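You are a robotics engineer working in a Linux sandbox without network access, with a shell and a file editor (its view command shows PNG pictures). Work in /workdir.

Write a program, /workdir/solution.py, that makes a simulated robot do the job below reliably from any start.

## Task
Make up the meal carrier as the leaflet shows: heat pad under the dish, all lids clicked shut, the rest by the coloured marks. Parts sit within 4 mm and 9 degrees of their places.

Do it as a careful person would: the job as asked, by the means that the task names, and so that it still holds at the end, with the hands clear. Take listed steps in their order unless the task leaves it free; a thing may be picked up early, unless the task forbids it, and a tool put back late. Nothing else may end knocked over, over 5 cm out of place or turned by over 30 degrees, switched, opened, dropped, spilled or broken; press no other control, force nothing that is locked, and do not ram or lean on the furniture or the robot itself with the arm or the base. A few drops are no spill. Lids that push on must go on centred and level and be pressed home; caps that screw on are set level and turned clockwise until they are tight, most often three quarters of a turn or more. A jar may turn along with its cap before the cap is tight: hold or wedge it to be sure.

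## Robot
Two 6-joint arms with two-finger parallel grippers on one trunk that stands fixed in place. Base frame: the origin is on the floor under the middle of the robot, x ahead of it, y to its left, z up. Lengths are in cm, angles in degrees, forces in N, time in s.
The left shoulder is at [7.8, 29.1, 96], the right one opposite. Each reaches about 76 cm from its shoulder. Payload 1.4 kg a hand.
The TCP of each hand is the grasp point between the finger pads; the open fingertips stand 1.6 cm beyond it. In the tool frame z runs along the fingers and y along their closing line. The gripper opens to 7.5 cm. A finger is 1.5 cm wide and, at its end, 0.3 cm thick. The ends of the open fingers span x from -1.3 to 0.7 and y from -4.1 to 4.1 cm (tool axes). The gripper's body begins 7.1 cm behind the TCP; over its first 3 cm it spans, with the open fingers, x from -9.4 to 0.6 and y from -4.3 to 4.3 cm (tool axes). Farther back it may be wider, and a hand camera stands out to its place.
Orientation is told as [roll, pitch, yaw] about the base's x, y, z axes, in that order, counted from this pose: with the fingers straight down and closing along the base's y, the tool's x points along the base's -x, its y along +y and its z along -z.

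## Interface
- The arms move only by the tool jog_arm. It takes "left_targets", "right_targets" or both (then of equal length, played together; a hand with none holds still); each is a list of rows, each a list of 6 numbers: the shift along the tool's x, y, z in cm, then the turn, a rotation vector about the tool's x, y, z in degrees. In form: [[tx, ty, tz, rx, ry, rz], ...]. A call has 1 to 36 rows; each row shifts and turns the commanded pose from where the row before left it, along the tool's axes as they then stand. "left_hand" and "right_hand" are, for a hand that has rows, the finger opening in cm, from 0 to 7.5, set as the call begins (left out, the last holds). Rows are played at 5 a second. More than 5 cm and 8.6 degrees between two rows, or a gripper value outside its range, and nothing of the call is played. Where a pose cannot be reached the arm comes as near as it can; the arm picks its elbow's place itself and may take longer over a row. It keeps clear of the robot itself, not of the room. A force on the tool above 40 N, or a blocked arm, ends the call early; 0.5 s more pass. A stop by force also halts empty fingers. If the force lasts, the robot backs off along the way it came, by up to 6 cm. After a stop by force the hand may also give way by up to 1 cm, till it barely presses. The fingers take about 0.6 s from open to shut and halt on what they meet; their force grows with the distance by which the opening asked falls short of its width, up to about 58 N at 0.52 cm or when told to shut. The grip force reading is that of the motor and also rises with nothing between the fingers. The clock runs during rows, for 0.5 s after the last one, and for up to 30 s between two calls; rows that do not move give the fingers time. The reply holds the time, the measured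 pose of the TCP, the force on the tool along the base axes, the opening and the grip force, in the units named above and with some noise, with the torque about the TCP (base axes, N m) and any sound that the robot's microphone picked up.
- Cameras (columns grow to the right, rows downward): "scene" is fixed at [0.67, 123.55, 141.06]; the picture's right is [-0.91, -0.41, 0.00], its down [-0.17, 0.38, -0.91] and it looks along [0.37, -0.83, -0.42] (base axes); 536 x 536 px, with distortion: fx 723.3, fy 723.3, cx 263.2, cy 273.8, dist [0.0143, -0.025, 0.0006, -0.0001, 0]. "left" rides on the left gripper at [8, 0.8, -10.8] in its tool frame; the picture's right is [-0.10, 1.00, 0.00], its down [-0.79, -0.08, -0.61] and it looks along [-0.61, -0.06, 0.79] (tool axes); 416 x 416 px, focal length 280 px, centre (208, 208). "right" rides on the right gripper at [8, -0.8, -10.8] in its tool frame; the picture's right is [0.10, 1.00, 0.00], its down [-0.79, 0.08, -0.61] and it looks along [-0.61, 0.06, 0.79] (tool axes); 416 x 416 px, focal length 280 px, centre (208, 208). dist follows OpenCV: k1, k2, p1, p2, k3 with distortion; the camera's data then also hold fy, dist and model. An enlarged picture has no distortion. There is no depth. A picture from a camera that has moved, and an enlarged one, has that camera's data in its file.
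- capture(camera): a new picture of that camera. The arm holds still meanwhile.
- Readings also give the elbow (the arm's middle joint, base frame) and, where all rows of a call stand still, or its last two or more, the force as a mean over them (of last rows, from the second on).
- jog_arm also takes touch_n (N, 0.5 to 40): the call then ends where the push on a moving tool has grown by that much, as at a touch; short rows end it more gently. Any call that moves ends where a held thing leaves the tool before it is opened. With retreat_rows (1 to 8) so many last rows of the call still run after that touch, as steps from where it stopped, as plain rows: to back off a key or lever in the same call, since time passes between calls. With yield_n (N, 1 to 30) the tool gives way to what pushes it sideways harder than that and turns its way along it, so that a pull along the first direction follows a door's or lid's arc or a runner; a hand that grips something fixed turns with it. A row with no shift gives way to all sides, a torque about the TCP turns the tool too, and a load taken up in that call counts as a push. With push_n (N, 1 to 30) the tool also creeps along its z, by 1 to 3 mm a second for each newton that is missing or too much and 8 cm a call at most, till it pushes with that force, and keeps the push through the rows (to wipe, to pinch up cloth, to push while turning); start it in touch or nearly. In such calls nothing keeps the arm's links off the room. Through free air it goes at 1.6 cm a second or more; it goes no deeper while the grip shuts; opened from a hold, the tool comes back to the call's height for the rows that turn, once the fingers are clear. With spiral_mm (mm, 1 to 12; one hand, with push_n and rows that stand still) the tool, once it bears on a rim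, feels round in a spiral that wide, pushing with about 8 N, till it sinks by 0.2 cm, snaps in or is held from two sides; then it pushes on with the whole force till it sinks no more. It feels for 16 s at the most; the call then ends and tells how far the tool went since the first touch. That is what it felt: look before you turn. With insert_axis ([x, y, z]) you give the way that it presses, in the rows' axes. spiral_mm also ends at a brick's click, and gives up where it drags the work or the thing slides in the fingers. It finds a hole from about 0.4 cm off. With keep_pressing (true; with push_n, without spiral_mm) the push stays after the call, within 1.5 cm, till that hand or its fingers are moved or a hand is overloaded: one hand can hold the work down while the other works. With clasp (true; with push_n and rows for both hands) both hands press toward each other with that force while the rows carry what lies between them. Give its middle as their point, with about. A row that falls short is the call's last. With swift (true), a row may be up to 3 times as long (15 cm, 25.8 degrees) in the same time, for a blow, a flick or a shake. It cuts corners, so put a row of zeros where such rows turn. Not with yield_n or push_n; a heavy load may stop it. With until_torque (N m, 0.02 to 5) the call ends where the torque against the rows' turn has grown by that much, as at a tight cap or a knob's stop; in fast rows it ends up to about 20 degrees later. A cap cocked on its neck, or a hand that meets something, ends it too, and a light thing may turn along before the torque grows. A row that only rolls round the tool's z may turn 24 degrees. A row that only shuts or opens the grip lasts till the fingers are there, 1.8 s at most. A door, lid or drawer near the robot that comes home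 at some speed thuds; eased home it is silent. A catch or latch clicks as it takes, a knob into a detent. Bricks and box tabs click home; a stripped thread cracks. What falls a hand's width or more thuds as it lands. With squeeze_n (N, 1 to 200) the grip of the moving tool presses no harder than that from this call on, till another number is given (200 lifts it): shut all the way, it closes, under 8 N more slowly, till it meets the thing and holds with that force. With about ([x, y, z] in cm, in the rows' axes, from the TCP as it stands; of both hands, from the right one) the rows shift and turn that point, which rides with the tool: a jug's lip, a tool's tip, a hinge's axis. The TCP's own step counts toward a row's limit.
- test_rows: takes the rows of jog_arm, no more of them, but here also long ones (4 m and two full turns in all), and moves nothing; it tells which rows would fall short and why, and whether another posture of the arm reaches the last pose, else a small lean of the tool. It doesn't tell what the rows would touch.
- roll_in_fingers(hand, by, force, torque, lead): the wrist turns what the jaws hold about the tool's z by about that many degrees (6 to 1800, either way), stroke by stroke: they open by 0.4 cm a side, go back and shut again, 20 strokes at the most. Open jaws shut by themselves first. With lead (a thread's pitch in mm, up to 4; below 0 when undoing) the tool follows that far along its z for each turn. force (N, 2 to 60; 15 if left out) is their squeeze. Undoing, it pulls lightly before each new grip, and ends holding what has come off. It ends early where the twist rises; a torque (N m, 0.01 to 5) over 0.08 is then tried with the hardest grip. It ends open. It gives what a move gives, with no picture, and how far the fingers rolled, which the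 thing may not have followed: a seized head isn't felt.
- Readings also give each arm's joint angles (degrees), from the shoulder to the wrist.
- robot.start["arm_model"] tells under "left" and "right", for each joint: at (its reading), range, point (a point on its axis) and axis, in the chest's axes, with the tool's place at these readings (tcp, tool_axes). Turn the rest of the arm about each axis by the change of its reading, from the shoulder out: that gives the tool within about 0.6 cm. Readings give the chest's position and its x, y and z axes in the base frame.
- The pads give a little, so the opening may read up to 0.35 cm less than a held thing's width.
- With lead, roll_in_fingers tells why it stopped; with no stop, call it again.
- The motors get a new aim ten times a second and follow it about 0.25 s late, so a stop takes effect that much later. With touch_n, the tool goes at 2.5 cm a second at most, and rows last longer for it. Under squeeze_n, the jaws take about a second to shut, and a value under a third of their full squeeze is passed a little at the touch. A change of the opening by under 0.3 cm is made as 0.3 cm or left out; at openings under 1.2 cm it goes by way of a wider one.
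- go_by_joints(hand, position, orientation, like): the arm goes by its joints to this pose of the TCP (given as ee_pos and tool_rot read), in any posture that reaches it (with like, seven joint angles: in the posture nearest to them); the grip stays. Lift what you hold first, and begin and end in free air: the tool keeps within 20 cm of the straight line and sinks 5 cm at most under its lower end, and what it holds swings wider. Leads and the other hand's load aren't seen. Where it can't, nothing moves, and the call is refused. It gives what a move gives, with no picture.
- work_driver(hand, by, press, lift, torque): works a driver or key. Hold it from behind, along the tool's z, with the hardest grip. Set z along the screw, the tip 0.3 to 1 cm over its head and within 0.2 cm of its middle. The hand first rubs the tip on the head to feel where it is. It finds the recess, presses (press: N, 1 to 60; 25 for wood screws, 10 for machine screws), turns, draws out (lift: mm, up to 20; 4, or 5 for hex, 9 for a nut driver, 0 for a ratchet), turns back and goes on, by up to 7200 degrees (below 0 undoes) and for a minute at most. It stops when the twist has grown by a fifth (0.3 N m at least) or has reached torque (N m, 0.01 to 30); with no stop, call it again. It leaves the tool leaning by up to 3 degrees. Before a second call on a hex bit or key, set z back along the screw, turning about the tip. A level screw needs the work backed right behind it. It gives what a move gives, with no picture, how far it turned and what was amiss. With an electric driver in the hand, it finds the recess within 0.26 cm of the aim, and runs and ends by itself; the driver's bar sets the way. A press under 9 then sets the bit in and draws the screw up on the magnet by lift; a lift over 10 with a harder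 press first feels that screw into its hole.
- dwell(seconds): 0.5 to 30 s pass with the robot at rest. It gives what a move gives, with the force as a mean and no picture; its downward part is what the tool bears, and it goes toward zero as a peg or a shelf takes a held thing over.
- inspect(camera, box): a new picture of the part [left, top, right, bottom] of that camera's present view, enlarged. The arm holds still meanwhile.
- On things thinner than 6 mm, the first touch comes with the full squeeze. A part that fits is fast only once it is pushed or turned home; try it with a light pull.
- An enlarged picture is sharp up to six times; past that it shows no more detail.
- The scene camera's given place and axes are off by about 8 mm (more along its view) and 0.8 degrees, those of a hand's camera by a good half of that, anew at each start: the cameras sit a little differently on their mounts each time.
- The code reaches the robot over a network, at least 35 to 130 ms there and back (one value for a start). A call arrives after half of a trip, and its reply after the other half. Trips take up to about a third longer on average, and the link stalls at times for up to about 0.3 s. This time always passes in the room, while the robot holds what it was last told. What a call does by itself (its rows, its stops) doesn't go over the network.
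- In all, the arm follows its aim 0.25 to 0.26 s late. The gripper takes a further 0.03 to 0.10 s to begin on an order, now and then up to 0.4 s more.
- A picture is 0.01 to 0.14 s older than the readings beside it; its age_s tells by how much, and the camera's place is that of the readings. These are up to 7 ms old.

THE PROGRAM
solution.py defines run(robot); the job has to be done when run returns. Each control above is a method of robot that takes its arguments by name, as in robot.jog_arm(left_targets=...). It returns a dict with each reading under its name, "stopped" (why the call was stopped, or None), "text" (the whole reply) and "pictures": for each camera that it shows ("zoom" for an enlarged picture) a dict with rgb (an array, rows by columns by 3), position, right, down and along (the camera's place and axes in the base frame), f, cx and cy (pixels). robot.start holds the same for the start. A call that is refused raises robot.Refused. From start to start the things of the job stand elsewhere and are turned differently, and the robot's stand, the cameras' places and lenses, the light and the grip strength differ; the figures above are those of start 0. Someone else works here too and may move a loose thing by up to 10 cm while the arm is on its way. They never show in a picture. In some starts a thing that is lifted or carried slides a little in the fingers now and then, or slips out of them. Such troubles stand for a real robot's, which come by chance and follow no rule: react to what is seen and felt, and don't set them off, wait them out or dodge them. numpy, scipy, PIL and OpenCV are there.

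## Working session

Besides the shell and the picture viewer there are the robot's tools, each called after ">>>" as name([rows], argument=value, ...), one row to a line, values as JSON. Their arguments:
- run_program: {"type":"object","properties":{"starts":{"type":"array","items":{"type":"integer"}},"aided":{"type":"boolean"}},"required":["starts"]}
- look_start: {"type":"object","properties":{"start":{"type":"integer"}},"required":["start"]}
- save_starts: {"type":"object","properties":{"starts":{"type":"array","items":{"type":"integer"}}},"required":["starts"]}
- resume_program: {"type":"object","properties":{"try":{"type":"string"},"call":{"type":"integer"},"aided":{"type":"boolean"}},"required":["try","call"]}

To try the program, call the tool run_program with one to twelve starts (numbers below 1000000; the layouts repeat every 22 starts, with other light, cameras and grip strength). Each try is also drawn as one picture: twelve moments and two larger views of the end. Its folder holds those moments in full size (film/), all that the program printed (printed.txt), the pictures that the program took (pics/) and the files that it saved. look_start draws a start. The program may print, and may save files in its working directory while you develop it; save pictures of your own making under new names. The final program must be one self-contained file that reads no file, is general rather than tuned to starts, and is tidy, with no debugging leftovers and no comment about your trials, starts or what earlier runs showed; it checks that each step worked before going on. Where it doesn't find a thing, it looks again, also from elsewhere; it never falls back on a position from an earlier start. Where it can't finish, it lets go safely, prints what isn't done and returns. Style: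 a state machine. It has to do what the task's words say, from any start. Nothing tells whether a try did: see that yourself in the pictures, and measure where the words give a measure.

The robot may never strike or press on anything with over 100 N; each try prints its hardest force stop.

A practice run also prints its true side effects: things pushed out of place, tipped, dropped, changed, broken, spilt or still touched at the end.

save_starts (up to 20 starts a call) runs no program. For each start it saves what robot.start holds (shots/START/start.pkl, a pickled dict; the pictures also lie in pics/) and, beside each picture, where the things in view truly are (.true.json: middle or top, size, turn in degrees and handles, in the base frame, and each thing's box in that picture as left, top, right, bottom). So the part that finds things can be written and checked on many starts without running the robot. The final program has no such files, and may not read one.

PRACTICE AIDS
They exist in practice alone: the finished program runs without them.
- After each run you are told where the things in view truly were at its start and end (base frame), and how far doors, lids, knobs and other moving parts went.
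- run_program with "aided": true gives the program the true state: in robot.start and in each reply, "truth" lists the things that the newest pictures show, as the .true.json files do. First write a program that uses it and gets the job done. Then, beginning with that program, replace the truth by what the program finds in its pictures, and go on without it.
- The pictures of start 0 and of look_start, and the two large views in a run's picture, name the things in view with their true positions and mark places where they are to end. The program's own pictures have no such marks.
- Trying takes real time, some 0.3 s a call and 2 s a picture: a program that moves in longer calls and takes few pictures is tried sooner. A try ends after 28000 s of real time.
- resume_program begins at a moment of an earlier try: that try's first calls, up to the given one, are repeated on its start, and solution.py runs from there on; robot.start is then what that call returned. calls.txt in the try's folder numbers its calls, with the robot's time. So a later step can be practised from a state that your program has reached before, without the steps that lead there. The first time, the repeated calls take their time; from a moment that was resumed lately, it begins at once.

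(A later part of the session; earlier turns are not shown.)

>>> run_program(starts=[124,125,126,127,128,129,130,131,132,133,134,135])

```text
start 124: the program ran to its end; ended at 1242 s after 708 calls; force stops 0; side effects: none; picture: runs/044_start124/film.png
truly, at the start (base frame, cm): meal carrier middle [51.8, 5.4, 77.8], turned -91.0 degrees; heat pad middle [63.8, 33.1, 77.2], turned -91.0 degrees; dinner dish middle [43.1, 33.5, 78.7], turned -91.0 degrees; finger roll middle [62.3, 45.5, 78.4], turned -91.0 degrees; easy grip fork middle [46.8, 48.2, 77.4], turned -1.0 degrees; easy grip spoon middle [46.7, 43.0, 77.4], turned -1.0 degrees; soup pot middle [48.9, -27.6, 78.9], turned -91.0 degrees; pea pot middle [48.8, -35.9, 78.9], turned -91.0 degrees; custard pot middle [49.0, -19.3, 78.9], turned -91.0 degrees; feeding cup middle [57.1, -36.0, 80.4], turned -91.0 degrees; drinking straw middle [64.5, -36.8, 83.1], turned -91.0 degrees; butter portion middle [56.5, -18.7, 77.3], turned -91.0 degrees; jam portion middle [63.3, -18.8, 77.3], turned -91.0 degrees; little salt pot middle [60.4, -23.0, 78.6], turned -91.0 degrees; little pepper pot middle [64.6, -26.0, 78.6], turned -91.0 degrees; diet peg middle [64.6, -31.3, 78.3], turned -91.0 degrees
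truly, at the end (base frame, cm): meal carrier middle [51.8, 5.4, 77.8], turned -91.0 degrees; dinner dish middle [51.1, 15.7, 80.5], turned -91.0 degrees; finger roll middle [50.8, 4.6, 80.4], turned -90.0 degrees; easy grip fork middle [42.3, 14.2, 79.8], turned -89.0 degrees; easy grip spoon middle [42.0, -3.3, 79.8], turned -90.0 degrees; soup pot middle [60.8, 18.7, 79.9], turned -31.0 degrees; pea pot middle [60.8, 10.5, 79.9], turned -40.0 degrees; custard pot middle [60.5, 2.4, 79.9], turned -83.0 degrees; feeding cup middle [60.3, -7.2, 81.0], turned -61.0 degrees; drinking straw middle [60.3, -7.2, 84.2], turned -57.0 degrees; butter portion middle [53.5, -2.8, 79.7], turned -104.0 degrees; jam portion middle [48.0, -2.7, 79.7], turned -108.0 degrees; little salt pot middle [54.5, -9.4, 80.2], turned -86.0 degrees; little pepper pot middle [50.7, -9.5, 80.2], turned -64.0 degrees; diet peg middle [46.8, -9.3, 79.7], turned -61.0 degrees; dish lid middle [51.1, 15.7, 83.6], turned 89.0 degrees
The carrier is made up.

start 125: the program ran to its end; ended at 1137 s after 642 calls; force stops 0; side effects: none; picture: runs/044_start125/film.png
truly, at the start (base frame, cm): meal carrier middle [48.2, 8.9, 77.8], turned -91.0 degrees; heat pad middle [60.3, 36.6, 77.2], turned -91.0 degrees; dinner dish middle [39.6, 37.0, 78.7], turned -91.0 degrees; finger roll middle [58.7, 49.0, 78.4], turned -91.0 degrees; easy grip fork middle [43.3, 51.7, 77.4], turned -1.0 degrees; easy grip spoon middle [43.2, 46.5, 77.4], turned -1.0 degrees; soup pot middle [45.4, -24.1, 78.9], turned -91.0 degrees; pea pot middle [45.3, -32.4, 78.9], turned -91.0 degrees; custard pot middle [45.5, -15.8, 78.9], turned -91.0 degrees; feeding cup middle [53.6, -32.5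, 80.4], turned -91.0 degrees; drinking straw middle [61.0, -33.3, 83.1], turned -91.0 degrees; butter portion middle [53.0, -15.2, 77.3], turned -91.0 degrees; jam portion middle [59.8, -15.3, 77.3], turned -91.0 degrees; little salt pot middle [56.9, -19.4, 78.6], turned -91.0 degrees; little pepper pot middle [61.0, -22.5, 78.6], turned -91.0 degrees; diet peg middle [61.1, -27.8, 78.3], turned -91.0 degrees
truly, at the end (base frame, cm): meal carrier middle [48.2, 8.9, 77.8], turned -91.0 degrees; heat pad middle [47.4, 19.3, 77.4], turned 89.0 degrees; dinner dish middle [47.5, 19.1, 80.5], turned -91.0 degrees; finger roll middle [47.4, 8.2, 80.4], turned -91.0 degrees; easy grip fork middle [38.8, 17.8, 79.8], turned -90.0 degrees; easy grip spoon middle [38.5, 0.2, 79.8], turned -90.0 degrees; soup pot middle [57.3, 22.3, 79.9], turned -117.0 degrees; pea pot middle [57.2, 14.0, 79.9], turned -44.0 degrees; custard pot middle [57.2, 5.9, 79.9], turned -59.0 degrees; feeding cup middle [57.0, -3.7, 81.0], turned -60.0 degrees; drinking straw middle [56.9, -3.7, 84.2], turned -56.0 degrees; butter portion middle [50.0, 0.7, 79.7], turned -100.0 degrees; jam portion middle [44.4, 0.7, 79.7], turned -97.0 degrees; little salt pot middle [51.1, -5.9, 80.2], turned -95.0 degrees; little pepper pot middle [47.3, -5.9, 80.2], turned -61.0 degrees; diet peg middle [43.2, -5.8, 79.7], turned -63.0 degrees
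The carrier is made up.

start 126: the program ran to its end; ended at 1239 s after 685 calls; force stops 0; side effects: none; picture: runs/044_start126/film.png
truly, at the start (base frame, cm): meal carrier middle [51.8, 5.4, 77.8], turned -91.0 degrees; heat pad middle [63.8, 33.1, 77.2], turned -91.0 degrees; dinner dish middle [43.1, 33.5, 78.7], turned -91.0 degrees; finger roll middle [62.3, 45.5, 78.4], turned -91.0 degrees; easy grip fork middle [46.8, 48.2, 77.4], turned -1.0 degrees; easy grip spoon middle [46.7, 43.0, 77.4], turned -1.0 degrees; soup pot middle [48.9, -27.6, 78.9], turned -91.0 degrees; pea pot middle [48.8, -35.9, 78.9], turned -91.0 degrees; custard pot middle [49.0, -19.3, 78.9], turned -91.0 degrees; feeding cup middle [57.1, -36.0, 80.4], turned -91.0 degrees; drinking straw middle [64.5, -36.8, 83.1], turned -91.0 degrees; butter portion middle [56.5, -18.7, 77.3], turned -91.0 degrees; jam portion middle [63.3, -18.8, 77.3], turned -91.0 degrees; little salt pot middle [60.4, -23.0, 78.6], turned -91.0 degrees; little pepper pot middle [64.6, -26.0, 78.6], turned -91.0 degrees; diet peg middle [64.6, -31.3, 78.3], turned -91.0 degrees
truly, at the end (base frame, cm): meal carrier middle [51.8, 5.4, 77.8], turned -91.0 degrees; dinner dish middle [51.1, 15.7, 80.5], turned -91.0 degrees; finger roll middle [50.8, 4.7, 80.4], turned -91.0 degrees; easy grip fork middle [42.2, 14.2, 79.8], turned -90.0 degrees; easy grip spoon middle [41.9, -3.2, 79.8], turned -90.0 degrees; soup pot middle [60.9, 18.7, 79.9], turned -26.0 degrees; pea pot middle [60.8, 10.4, 79.9], turned -29.0 degrees; custard pot middle [60.6, 2.3, 79.9], turned -45.0 degrees; feeding cup middle [60.5, -7.1, 81.0], turned -57.0 degrees; drinking straw middle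 [60.4, -7.1, 84.3], turned -58.0 degrees; butter portion middle [53.6, -2.8, 79.7], turned -90.0 degrees; jam portion middle [47.8, -2.7, 79.7], turned -90.0 degrees; little salt pot middle [54.7, -9.5, 80.2], turned -99.0 degrees; little pepper pot middle [50.9, -9.4, 80.2], turned -70.0 degrees; diet peg middle [46.8, -9.3, 79.7], turned -66.0 degrees; dish lid middle [51.1, 15.7, 83.6], turned 89.0 degrees
The carrier is made up.

start 127: the program ran to its end; ended at 1269 s after 712 calls; force stops 0; side effects: none; picture: runs/044_start127/film.png
truly, at the start (base frame, cm): meal carrier middle [48.2, 8.9, 77.8], turned -91.0 degrees; heat pad middle [60.3, 36.6, 77.2], turned -91.0 degrees; dinner dish middle [39.6, 37.1, 78.7], turned -91.0 degrees; finger roll middle [58.7, 49.0, 78.4], turned -91.0 degrees; easy grip fork middle [43.2, 51.7, 77.4], turned -1.0 degrees; easy grip spoon middle [43.2, 46.5, 77.4], turned -1.0 degrees; soup pot middle [45.4, -24.1, 78.9], turned -91.0 degrees; pea pot middle [45.3, -32.4, 78.9], turned -91.0 degrees; custard pot middle [45.5, -15.8, 78.9], turned -91.0 degrees; feeding cup middle [53.6, -32.5, 80.4], turned -91.0 degrees; drinking straw middle [61.0, -33.2, 83.1], turned -91.0 degrees; butter portion middle [53.0, -15.2, 77.3], turned -91.0 degrees; jam portion middle [59.8, -15.2, 77.3], turned -91.0 degrees; little salt pot middle [56.9, -19.4, 78.6], turned -91.0 degrees; little pepper pot middle [61.0, -22.4, 78.6], turned -91.0 degrees; diet peg middle [61.1, -27.7, 78.3], turned -91.0 degrees
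truly, at the end (base frame, cm): meal carrier middle [48.2, 8.9, 77.8], turned -91.0 degrees; dinner dish middle [47.4, 19.1, 80.5], turned -91.0 degrees; finger roll middle [47.3, 8.3, 80.4], turned -91.0 degrees; easy grip fork middle [38.6, 17.8, 79.8], turned -90.0 degrees; easy grip spoon middle [38.4, 0.1, 79.8], turned -90.0 degrees; soup pot middle [57.2, 22.5, 79.9], turned -70.0 degrees; pea pot middle [57.2, 14.2, 79.9], turned -20.0 degrees; custard pot middle [57.1, 6.0, 79.9], turned -63.0 degrees; feeding cup middle [57.0, -3.7, 81.0], turned -70.0 degrees; drinking straw middle [56.9, -3.7, 84.3], turned -61.0 degrees; butter portion middle [49.9, 0.6, 79.7], turned -96.0 degrees; jam portion middle [44.4, 0.9, 79.7], turned -95.0 degrees; little salt pot middle [51.0, -5.8, 80.2], turned -104.0 degrees; little pepper pot middle [47.2, -5.7, 80.2], turned -77.0 degrees; diet peg middle [43.2, -5.7, 79.7], turned -99.0 degrees; dish lid middle [47.4, 19.1, 83.6], turned 89.0 degrees
The carrier is made up.

start 128: the program ran to its end; ended at 1202 s after 668 calls; force stops 0; side effects: none; picture: runs/044_start128/film.png
truly, at the start (base frame, cm): meal carrier middle [51.8, 5.4, 77.8], turned -91.0 degrees; heat pad middle [63.8, 33.1, 77.2], turned -91.0 degrees; dinner dish middle [43.1, 33.5, 78.7], turned -91.0 degrees; finger roll middle [62.3, 45.5, 78.4], turned -91.0 degrees; easy grip fork middle [46.8, 48.2, 77.4], turned -1.0 degrees; easy grip spoon middle [46.7, 43.0, 77.4], turned -1.0 degrees; soup pot middle [48.9, -27.6, 78.9], turned -91.0 degrees; pea pot middle [48.8, -35.9, 78.9], turned -91.0 degrees; custard pot middle [49.0, -19.3, 78.9], turned -91.0 degrees; feeding cup middle [57.1, -36.0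, 80.4], turned -91.0 degrees; drinking straw middle [64.5, -36.8, 83.1], turned -91.0 degrees; butter portion middle [56.5, -18.7, 77.3], turned -91.0 degrees; jam portion middle [63.3, -18.8, 77.3], turned -91.0 degrees; little salt pot middle [60.4, -23.0, 78.6], turned -91.0 degrees; little pepper pot middle [64.6, -26.0, 78.6], turned -91.0 degrees; diet peg middle [64.6, -31.3, 78.3], turned -91.0 degrees
truly, at the end (base frame, cm): meal carrier middle [51.8, 5.4, 77.8], turned -91.0 degrees; dinner dish middle [51.1, 15.6, 80.5], turned -91.0 degrees; finger roll middle [50.8, 4.8, 80.4], turned -91.0 degrees; easy grip fork middle [42.3, 14.2, 79.8], turned -91.0 degrees; easy grip spoon middle [42.0, -3.4, 79.8], turned -90.0 degrees; soup pot middle [60.7, 18.8, 79.9], turned -33.0 degrees; pea pot middle [60.7, 10.6, 79.9], turned -38.0 degrees; custard pot middle [60.7, 2.4, 79.9], turned -84.0 degrees; feeding cup middle [60.5, -7.2, 81.0], turned -57.0 degrees; drinking straw middle [60.6, -7.3, 84.2], turned -50.0 degrees; butter portion middle [53.5, -2.9, 79.7], turned -87.0 degrees; jam portion middle [47.8, -2.8, 79.7], turned -101.0 degrees; little salt pot middle [54.6, -9.4, 80.2], turned -104.0 degrees; little pepper pot middle [50.7, -9.5, 80.2], turned -61.0 degrees; diet peg middle [46.8, -9.3, 79.7], turned -60.0 degrees; dish lid middle [51.1, 15.6, 83.6], turned 89.0 degrees
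The carrier is made up.

start 129: the program ran to its end; ended at 1192 s after 673 calls; force stops 0; side effects: none; picture: runs/044_start129/film.png
truly, at the start (base frame, cm): meal carrier middle [51.8, 5.4, 77.8], turned -91.0 degrees; heat pad middle [63.8, 33.1, 77.2], turned -91.0 degrees; dinner dish middle [43.1, 33.5, 78.7], turned -91.0 degrees; finger roll middle [62.3, 45.5, 78.4], turned -91.0 degrees; easy grip fork middle [46.8, 48.2, 77.4], turned -1.0 degrees; easy grip spoon middle [46.7, 43.0, 77.4], turned -1.0 degrees; soup pot middle [48.9, -27.6, 78.9], turned -91.0 degrees; pea pot middle [48.8, -35.9, 78.9], turned -91.0 degrees; custard pot middle [49.0, -19.3, 78.9], turned -91.0 degrees; feeding cup middle [57.1, -36.0, 80.4], turned -91.0 degrees; drinking straw middle [64.5, -36.8, 83.1], turned -91.0 degrees; butter portion middle [56.5, -18.7, 77.3], turned -91.0 degrees; jam portion middle [63.3, -18.8, 77.3], turned -91.0 degrees; little salt pot middle [60.4, -23.0, 78.6], turned -91.0 degrees; little pepper pot middle [64.6, -26.0, 78.6], turned -91.0 degrees; diet peg middle [64.6, -31.3, 78.3], turned -91.0 degrees
truly, at the end (base frame, cm): meal carrier middle [51.8, 5.4, 77.8], turned -91.0 degrees; dinner dish middle [51.1, 15.7, 80.5], turned -91.0 degrees; finger roll middle [50.8, 4.6, 80.4], turned -90.0 degrees; easy grip fork middle [42.4, 14.1, 79.8], turned -90.0 degrees; easy grip spoon middle [42.1, -3.4, 79.8], turned -90.0 degrees; soup pot middle [60.9, 18.7, 79.9], turned -27.0 degrees; pea pot middle [60.8, 10.6, 79.9], turned -40.0 degrees; custard pot middle [60.7, 2.3, 79.9], turned -55.0 degrees; feeding cup middle [60.5, -7.2, 81.0], turned -59.0 degrees; drinking straw middle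 [60.6, -7.1, 84.2], turned -70.0 degrees; butter portion middle [53.6, -2.8, 79.7], turned -95.0 degrees; jam portion middle [48.0, -2.7, 79.7], turned -100.0 degrees; little salt pot middle [54.7, -9.4, 80.2], turned -104.0 degrees; little pepper pot middle [50.9, -9.5, 80.2], turned -71.0 degrees; diet peg middle [46.9, -9.3, 79.7], turned -68.0 degrees; dish lid middle [51.1, 15.7, 83.6], turned 90.0 degrees
The carrier is made up.

start 130: the program ran to its end; ended at 1221 s after 679 calls; force stops 0; side effects: none; picture: runs/044_start130/film.png
truly, at the start (base frame, cm): meal carrier middle [51.8, 5.4, 77.8], turned -91.0 degrees; heat pad middle [63.8, 33.1, 77.2], turned -91.0 degrees; dinner dish middle [43.1, 33.5, 78.7], turned -91.0 degrees; finger roll middle [62.2, 45.5, 78.4], turned -91.0 degrees; easy grip fork middle [46.8, 48.2, 77.4], turned -1.0 degrees; easy grip spoon middle [46.7, 43.0, 77.4], turned -1.0 degrees; soup pot middle [48.9, -27.6, 78.9], turned -91.0 degrees; pea pot middle [48.8, -35.9, 78.9], turned -91.0 degrees; custard pot middle [49.0, -19.3, 78.9], turned -91.0 degrees; feeding cup middle [57.1, -36.0, 80.4], turned -91.0 degrees; drinking straw middle [64.5, -36.8, 83.1], turned -91.0 degrees; butter portion middle [56.5, -18.7, 77.3], turned -91.0 degrees; jam portion middle [63.3, -18.8, 77.3], turned -91.0 degrees; little salt pot middle [60.4, -22.9, 78.6], turned -91.0 degrees; little pepper pot middle [64.6, -26.0, 78.6], turned -91.0 degrees; diet peg middle [64.6, -31.3, 78.3], turned -91.0 degrees
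truly, at the end (base frame, cm): meal carrier middle [51.8, 5.4, 77.8], turned -91.0 degrees; dinner dish middle [50.8, 15.8, 80.5], turned -91.0 degrees; finger roll middle [50.9, 4.7, 80.4], turned -91.0 degrees; easy grip fork middle [42.1, 14.3, 79.8], turned -91.0 degrees; easy grip spoon middle [41.9, -3.3, 79.8], turned -90.0 degrees; soup pot middle [60.8, 18.9, 79.9], turned -38.0 degrees; pea pot middle [60.8, 10.5, 79.9], turned -35.0 degrees; custard pot middle [60.4, 2.5, 79.9], turned -75.0 degrees; feeding cup middle [60.5, -7.1, 81.0], turned -65.0 degrees; drinking straw middle [60.4, -7.1, 84.2], turned -63.0 degrees; butter portion middle [53.5, -2.8, 79.7], turned -91.0 degrees; jam portion middle [48.0, -2.7, 79.7], turned -87.0 degrees; little salt pot middle [54.6, -9.3, 80.2], turned -104.0 degrees; little pepper pot middle [50.9, -9.4, 80.2], turned -69.0 degrees; diet peg middle [46.9, -9.3, 79.7], turned -58.0 degrees; dish lid middle [50.8, 15.8, 83.6], turned 89.0 degrees
The carrier is made up.

start 131: the program ran to its end; ended at 1216 s after 672 calls; force stops 0; side effects: none; picture: runs/044_start131/film.png
truly, at the start (base frame, cm): meal carrier middle [51.8, 5.4, 77.8], turned -91.0 degrees; heat pad middle [63.8, 33.1, 77.2], turned -91.0 degrees; dinner dish middle [43.1, 33.5, 78.7], turned -91.0 degrees; finger roll middle [62.3, 45.5, 78.4], turned -91.0 degrees; easy grip fork middle [46.8, 48.2, 77.4], turned -1.0 degrees; easy grip spoon middle [46.7, 43.0, 77.4], turned -1.0 degrees; soup pot middle [48.9, -27.6, 78.9], turned -91.0 degrees; pea pot middle [48.8, -35.9, 78.9], turned -91.0 degrees; custard pot middle [49.0, -19.3, 78.9], turned -91.0 degrees; feeding cup middle [57.1, -36.0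, 80.4], turned -91.0 degrees; drinking straw middle [64.5, -36.8, 83.1], turned -91.0 degrees; butter portion middle [56.5, -18.7, 77.3], turned -91.0 degrees; jam portion middle [63.3, -18.8, 77.3], turned -91.0 degrees; little salt pot middle [60.4, -23.0, 78.6], turned -91.0 degrees; little pepper pot middle [64.6, -26.0, 78.6], turned -91.0 degrees; diet peg middle [64.6, -31.3, 78.3], turned -91.0 degrees
truly, at the end (base frame, cm): meal carrier middle [51.8, 5.4, 77.8], turned -91.0 degrees; dinner dish middle [51.1, 15.6, 80.5], turned -91.0 degrees; finger roll middle [50.9, 4.5, 80.4], turned -91.0 degrees; easy grip fork middle [42.2, 14.3, 79.8], turned -90.0 degrees; easy grip spoon middle [42.2, -3.3, 79.8], turned -89.0 degrees; soup pot middle [60.8, 18.6, 79.9], turned -29.0 degrees; pea pot middle [60.7, 10.5, 79.9], turned -30.0 degrees; custard pot middle [60.7, 2.3, 79.9], turned -51.0 degrees; feeding cup middle [60.5, -7.2, 81.0], turned -63.0 degrees; drinking straw middle [60.5, -7.1, 84.3], turned -71.0 degrees; butter portion middle [53.5, -2.8, 79.7], turned -102.0 degrees; jam portion middle [48.0, -2.7, 79.7], turned -100.0 degrees; little salt pot middle [54.6, -9.4, 80.2], turned -99.0 degrees; little pepper pot middle [50.9, -9.3, 80.2], turned -67.0 degrees; diet peg middle [46.8, -9.3, 79.7], turned -69.0 degrees; dish lid middle [51.1, 15.6, 83.6], turned 90.0 degrees
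The carrier is made up.

start 132: the program ran to its end; ended at 1173 s after 662 calls; force stops 0; side effects: none; picture: runs/044_start132/film.png
truly, at the start (base frame, cm): meal carrier middle [51.8, 5.4, 77.8], turned -91.0 degrees; heat pad middle [64.5, 34.6, 77.2], turned -88.0 degrees; dinner dish middle [43.8, 33.9, 78.7], turned -88.0 degrees; finger roll middle [62.3, 46.9, 78.4], turned -88.0 degrees; easy grip fork middle [46.7, 48.7, 77.4], turned 2.0 degrees; easy grip spoon middle [46.9, 43.5, 77.4], turned 2.0 degrees; soup pot middle [48.9, -27.6, 78.9], turned -91.0 degrees; pea pot middle [48.8, -35.9, 78.9], turned -91.0 degrees; custard pot middle [49.0, -19.3, 78.9], turned -91.0 degrees; feeding cup middle [57.1, -36.0, 80.4], turned -91.0 degrees; drinking straw middle [64.5, -36.8, 83.1], turned -91.0 degrees; butter portion middle [56.5, -18.7, 77.3], turned -91.0 degrees; jam portion middle [63.3, -18.8, 77.3], turned -91.0 degrees; little salt pot middle [60.4, -23.0, 78.6], turned -91.0 degrees; little pepper pot middle [64.6, -26.0, 78.6], turned -91.0 degrees; diet peg middle [64.6, -31.3, 78.3], turned -91.0 degrees
truly, at the end (base frame, cm): meal carrier middle [51.8, 5.4, 77.8], turned -91.0 degrees; dinner dish middle [51.1, 15.6, 80.5], turned -91.0 degrees; finger roll middle [50.9, 4.6, 80.4], turned -91.0 degrees; easy grip fork middle [42.2, 14.2, 79.8], turned -90.0 degrees; easy grip spoon middle [42.1, -3.4, 79.8], turned -89.0 degrees; soup pot middle [60.8, 18.7, 79.9], turned -33.0 degrees; pea pot middle [60.8, 10.5, 79.9], turned -38.0 degrees; custard pot middle [60.5, 2.4, 79.9], turned -54.0 degrees; feeding cup middle [60.5, -7.2, 81.0], turned -64.0 degrees; drinking straw middle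 [60.5, -7.2, 84.3], turned -67.0 degrees; butter portion middle [53.6, -2.9, 79.7], turned -101.0 degrees; jam portion middle [48.0, -2.7, 79.7], turned -90.0 degrees; little salt pot middle [54.7, -9.4, 80.2], turned -87.0 degrees; little pepper pot middle [50.9, -9.4, 80.2], turned -70.0 degrees; diet peg middle [46.9, -9.3, 79.7], turned -60.0 degrees; dish lid middle [51.1, 15.6, 83.6], turned 89.0 degrees
The carrier is made up.

start 133: the program ran to its end; ended at 1616 s after 940 calls; force stops 0; side effects: none; picture: runs/044_start133/film.png
truly, at the start (base frame, cm): meal carrier middle [48.2, 16.0, 77.8], turned -91.0 degrees; heat pad middle [60.3, 43.7, 77.2], turned -91.0 degrees; dinner dish middle [39.6, 44.1, 78.7], turned -91.0 degrees; finger roll middle [58.7, 56.1, 78.4], turned -91.0 degrees; easy grip fork middle [43.3, 58.8, 77.4], turned -1.0 degrees; easy grip spoon middle [43.2, 53.6, 77.4], turned -1.0 degrees; soup pot middle [45.4, -17.0, 78.9], turned -91.0 degrees; pea pot middle [45.3, -25.3, 78.9], turned -91.0 degrees; custard pot middle [45.5, -8.7, 78.9], turned -91.0 degrees; feeding cup middle [53.6, -25.4, 80.4], turned -91.0 degrees; drinking straw middle [61.0, -26.2, 83.1], turned -91.0 degrees; butter portion middle [53.0, -8.1, 77.3], turned -91.0 degrees; jam portion middle [59.8, -8.2, 77.3], turned -91.0 degrees; little salt pot middle [56.9, -12.3, 78.6], turned -91.0 degrees; little pepper pot middle [61.0, -15.4, 78.6], turned -91.0 degrees; diet peg middle [61.1, -20.7, 78.3], turned -91.0 degrees
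truly, at the end (base frame, cm): meal carrier middle [48.2, 16.0, 77.8], turned -91.0 degrees; dinner dish middle [47.5, 26.2, 80.5], turned -91.0 degrees; finger roll middle [47.5, 15.3, 80.4], turned -91.0 degrees; easy grip fork middle [38.9, 24.8, 79.8], turned -91.0 degrees; easy grip spoon middle [38.6, 7.2, 79.8], turned -89.0 degrees; soup pot middle [57.2, 29.3, 79.9], turned -39.0 degrees; pea pot middle [57.2, 21.2, 79.9], turned -28.0 degrees; custard pot middle [57.1, 12.9, 79.9], turned -44.0 degrees; feeding cup middle [57.0, 3.4, 81.0], turned -55.0 degrees; drinking straw middle [57.0, 3.4, 84.2], turned -67.0 degrees; butter portion middle [50.0, 7.6, 79.7], turned -76.0 degrees; jam portion middle [44.4, 7.9, 79.7], turned -86.0 degrees; little salt pot middle [51.0, 1.2, 80.2], turned -105.0 degrees; little pepper pot middle [47.2, 1.2, 80.2], turned -60.0 degrees; diet peg middle [43.2, 1.2, 79.7], turned -68.0 degrees; dish lid middle [47.5, 26.2, 83.6], turned 90.0 degrees
The carrier is made up.

start 134: the program ran to its end; ended at 1186 s after 653 calls; force stops 0; side effects: none; picture: runs/044_start134/film.png
truly, at the start (base frame, cm): meal carrier middle [48.2, 8.9, 77.8], turned -91.0 degrees; heat pad middle [60.3, 36.6, 77.2], turned -91.0 degrees; dinner dish middle [39.6, 37.1, 78.7], turned -91.0 degrees; finger roll middle [58.7, 49.0, 78.4], turned -91.0 degrees; easy grip fork middle [43.2, 51.7, 77.4], turned -1.0 degrees; easy grip spoon middle [43.2, 46.5, 77.4], turned -1.0 degrees; soup pot middle [45.4, -24.1, 78.9], turned -91.0 degrees; pea pot middle [45.3, -32.4, 78.9], turned -91.0 degrees; custard pot middle [45.5, -15.8, 78.9], turned -91.0 degrees; feeding cup middle [53.6, -32.5, 80.4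], turned -91.0 degrees; drinking straw middle [61.0, -33.2, 83.1], turned -91.0 degrees; butter portion middle [53.0, -15.2, 77.3], turned -91.0 degrees; jam portion middle [59.8, -15.2, 77.3], turned -91.0 degrees; little salt pot middle [56.9, -19.4, 78.6], turned -91.0 degrees; little pepper pot middle [61.0, -22.4, 78.6], turned -91.0 degrees; diet peg middle [61.1, -27.7, 78.3], turned -91.0 degrees
truly, at the end (base frame, cm): meal carrier middle [48.2, 8.9, 77.8], turned -91.0 degrees; heat pad middle [47.4, 19.2, 77.4], turned 90.0 degrees; dinner dish middle [47.5, 19.1, 80.5], turned -91.0 degrees; finger roll middle [47.4, 8.2, 80.4], turned -91.0 degrees; easy grip fork middle [38.7, 17.7, 79.8], turned -91.0 degrees; easy grip spoon middle [38.5, 0.2, 79.8], turned -90.0 degrees; soup pot middle [57.2, 22.2, 79.9], turned -116.0 degrees; pea pot middle [57.2, 14.2, 79.9], turned -26.0 degrees; custard pot middle [57.1, 5.9, 79.9], turned -65.0 degrees; feeding cup middle [56.9, -3.6, 81.0], turned -61.0 degrees; drinking straw middle [56.8, -3.6, 84.2], turned -68.0 degrees; butter portion middle [50.0, 0.8, 79.7], turned -95.0 degrees; jam portion middle [44.4, 0.9, 79.7], turned -87.0 degrees; little salt pot middle [50.9, -5.9, 80.2], turned -103.0 degrees; little pepper pot middle [47.3, -5.8, 80.2], turned -71.0 degrees; diet peg middle [43.3, -5.7, 79.7], turned -79.0 degrees
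The carrier is made up.

start 135: the program ran to its end; ended at 1251 s after 713 calls; force stops 0; side effects: none; picture: runs/044_start135/film.png
truly, at the start (base frame, cm): meal carrier middle [51.8, 5.4, 77.8], turned -91.0 degrees; heat pad middle [63.8, 33.1, 77.2], turned -91.0 degrees; dinner dish middle [43.1, 33.5, 78.7], turned -91.0 degrees; finger roll middle [62.3, 45.5, 78.4], turned -91.0 degrees; easy grip fork middle [46.8, 48.2, 77.4], turned -1.0 degrees; easy grip spoon middle [46.7, 43.0, 77.4], turned -1.0 degrees; soup pot middle [48.9, -27.6, 78.9], turned -91.0 degrees; pea pot middle [48.8, -35.9, 78.9], turned -91.0 degrees; custard pot middle [49.0, -19.3, 78.9], turned -91.0 degrees; feeding cup middle [57.1, -36.0, 80.4], turned -91.0 degrees; drinking straw middle [64.5, -36.8, 83.1], turned -91.0 degrees; butter portion middle [56.5, -18.7, 77.3], turned -91.0 degrees; jam portion middle [63.3, -18.8, 77.3], turned -91.0 degrees; little salt pot middle [60.4, -23.0, 78.6], turned -91.0 degrees; little pepper pot middle [64.6, -26.0, 78.6], turned -91.0 degrees; diet peg middle [64.6, -31.3, 78.3], turned -91.0 degrees
truly, at the end (base frame, cm): meal carrier middle [51.8, 5.4, 77.8], turned -91.0 degrees; dinner dish middle [51.0, 15.7, 80.5], turned -90.0 degrees; finger roll middle [50.7, 4.6, 80.4], turned -91.0 degrees; easy grip fork middle [42.4, 14.2, 79.8], turned -90.0 degrees; easy grip spoon middle [42.0, -3.4, 79.8], turned -91.0 degrees; soup pot middle [60.9, 18.8, 79.9], turned -37.0 degrees; pea pot middle [60.7, 10.6, 79.9], turned -33.0 degrees; custard pot middle [60.6, 2.4, 79.9], turned -80.0 degrees; feeding cup middle [60.5, -7.1, 81.0], turned -57.0 degrees; drinking straw middle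 [60.4, -7.1, 84.2], turned -62.0 degrees; butter portion middle [53.5, -2.8, 79.7], turned -92.0 degrees; jam portion middle [47.9, -2.7, 79.7], turned -98.0 degrees; little salt pot middle [54.7, -9.4, 80.2], turned -99.0 degrees; little pepper pot middle [50.9, -9.3, 80.2], turned -64.0 degrees; diet peg middle [46.8, -9.3, 79.7], turned -76.0 degrees; dish lid middle [51.0, 15.7, 83.6], turned 90.0 degrees
The carrier is made up.
```

View /workdir/runs/044_start125/film.png

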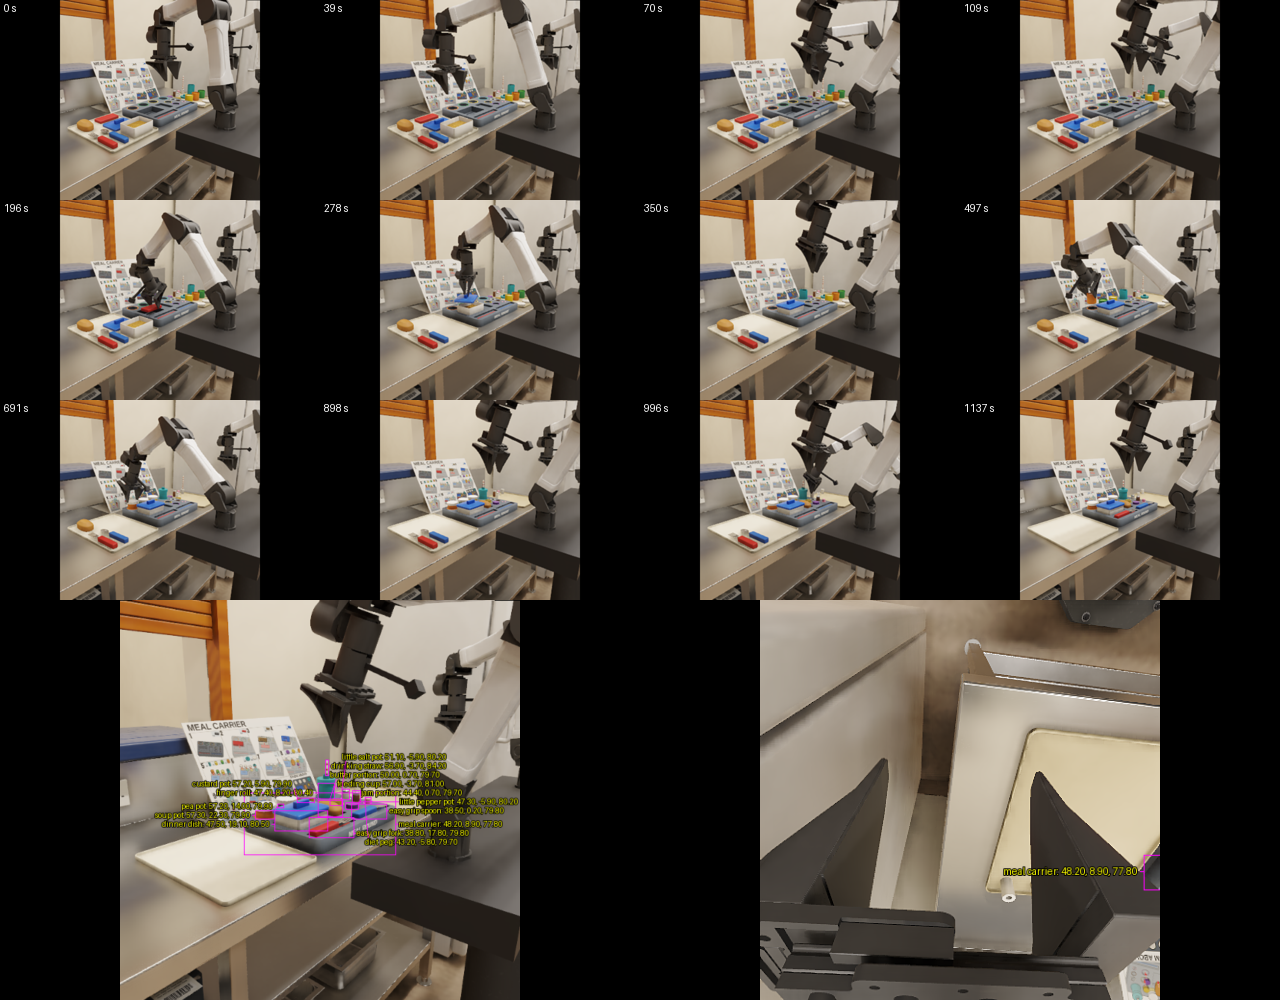

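View /workdir/runs/044_start133/film.png

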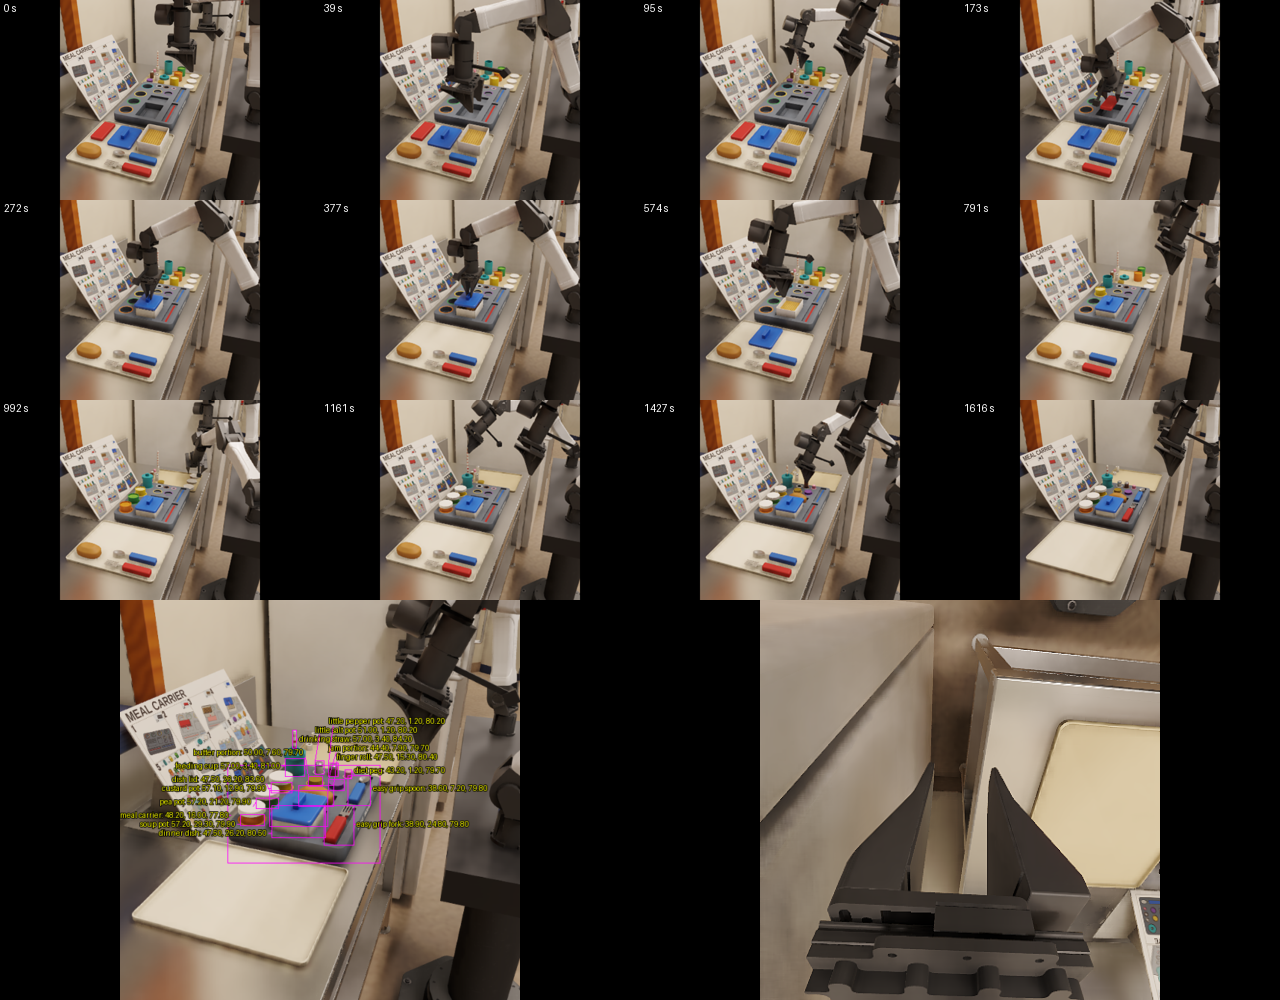

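```bash
cd /workdir; cmp solution.py final_044.py && echo same; for d in runs/044_*; do echo "$d calls $(wc -l < $d/calls.txt) gbj $(grep -c go_by_joints $d/calls.txt) pics $(ls $d/pics | wc -l) : $(cat $d/printed.txt)"; done; head -5 runs/044_start133/calls.txt; grep -n go_by_joints runs/044_*/calls.txt | cut -c1-200; ls runs/044_start133/film; ls runs/044_start133/pics | tail -8
```

```text
same
runs/044_start124 calls 708 gbj 0 pics 456 : The carrier is made up.
runs/044_start125 calls 642 gbj 0 pics 418 : The carrier is made up.
runs/044_start126 calls 685 gbj 0 pics 416 : The carrier is made up.
runs/044_start127 calls 712 gbj 1 pics 450 : The carrier is made up.
runs/044_start128 calls 668 gbj 0 pics 432 : The carrier is made up.
runs/044_start129 calls 673 gbj 0 pics 432 : The carrier is made up.
runs/044_start130 calls 679 gbj 0 pics 448 : The carrier is made up.
runs/044_start131 calls 672 gbj 0 pics 424 : The carrier is made up.
runs/044_start132 calls 662 gbj 0 pics 432 : The carrier is made up.
runs/044_start133 calls 940 gbj 1 pics 578 : The carrier is made up.
runs/044_start134 calls 653 gbj 0 pics 424 : The carrier is made up.
runs/044_start135 calls 713 gbj 0 pics 432 : The carrier is made up.
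1 2.2 s jog_arm
2 2.2 s capture
3 5.2 s jog_arm
4 5.3 s capture
5 9.6 s jog_arm
runs/044_start127/calls.txt:603:603 1091.1 s go_by_joints
runs/044_start133/calls.txt:737:737 1292.4 s go_by_joints
00_0s.png
01_39s.png
02_95s.png
03_173s.png
04_272s.png
05_377s.png
06_574s.png
07_791s.png
08_992s.png
09_1161s.png
10_1427s.png
11_1616s.png
992_left.json
992_left.png
994_left.json
994_left.png
996_left.json
996_left.png
998_left.json
998_left.png
```

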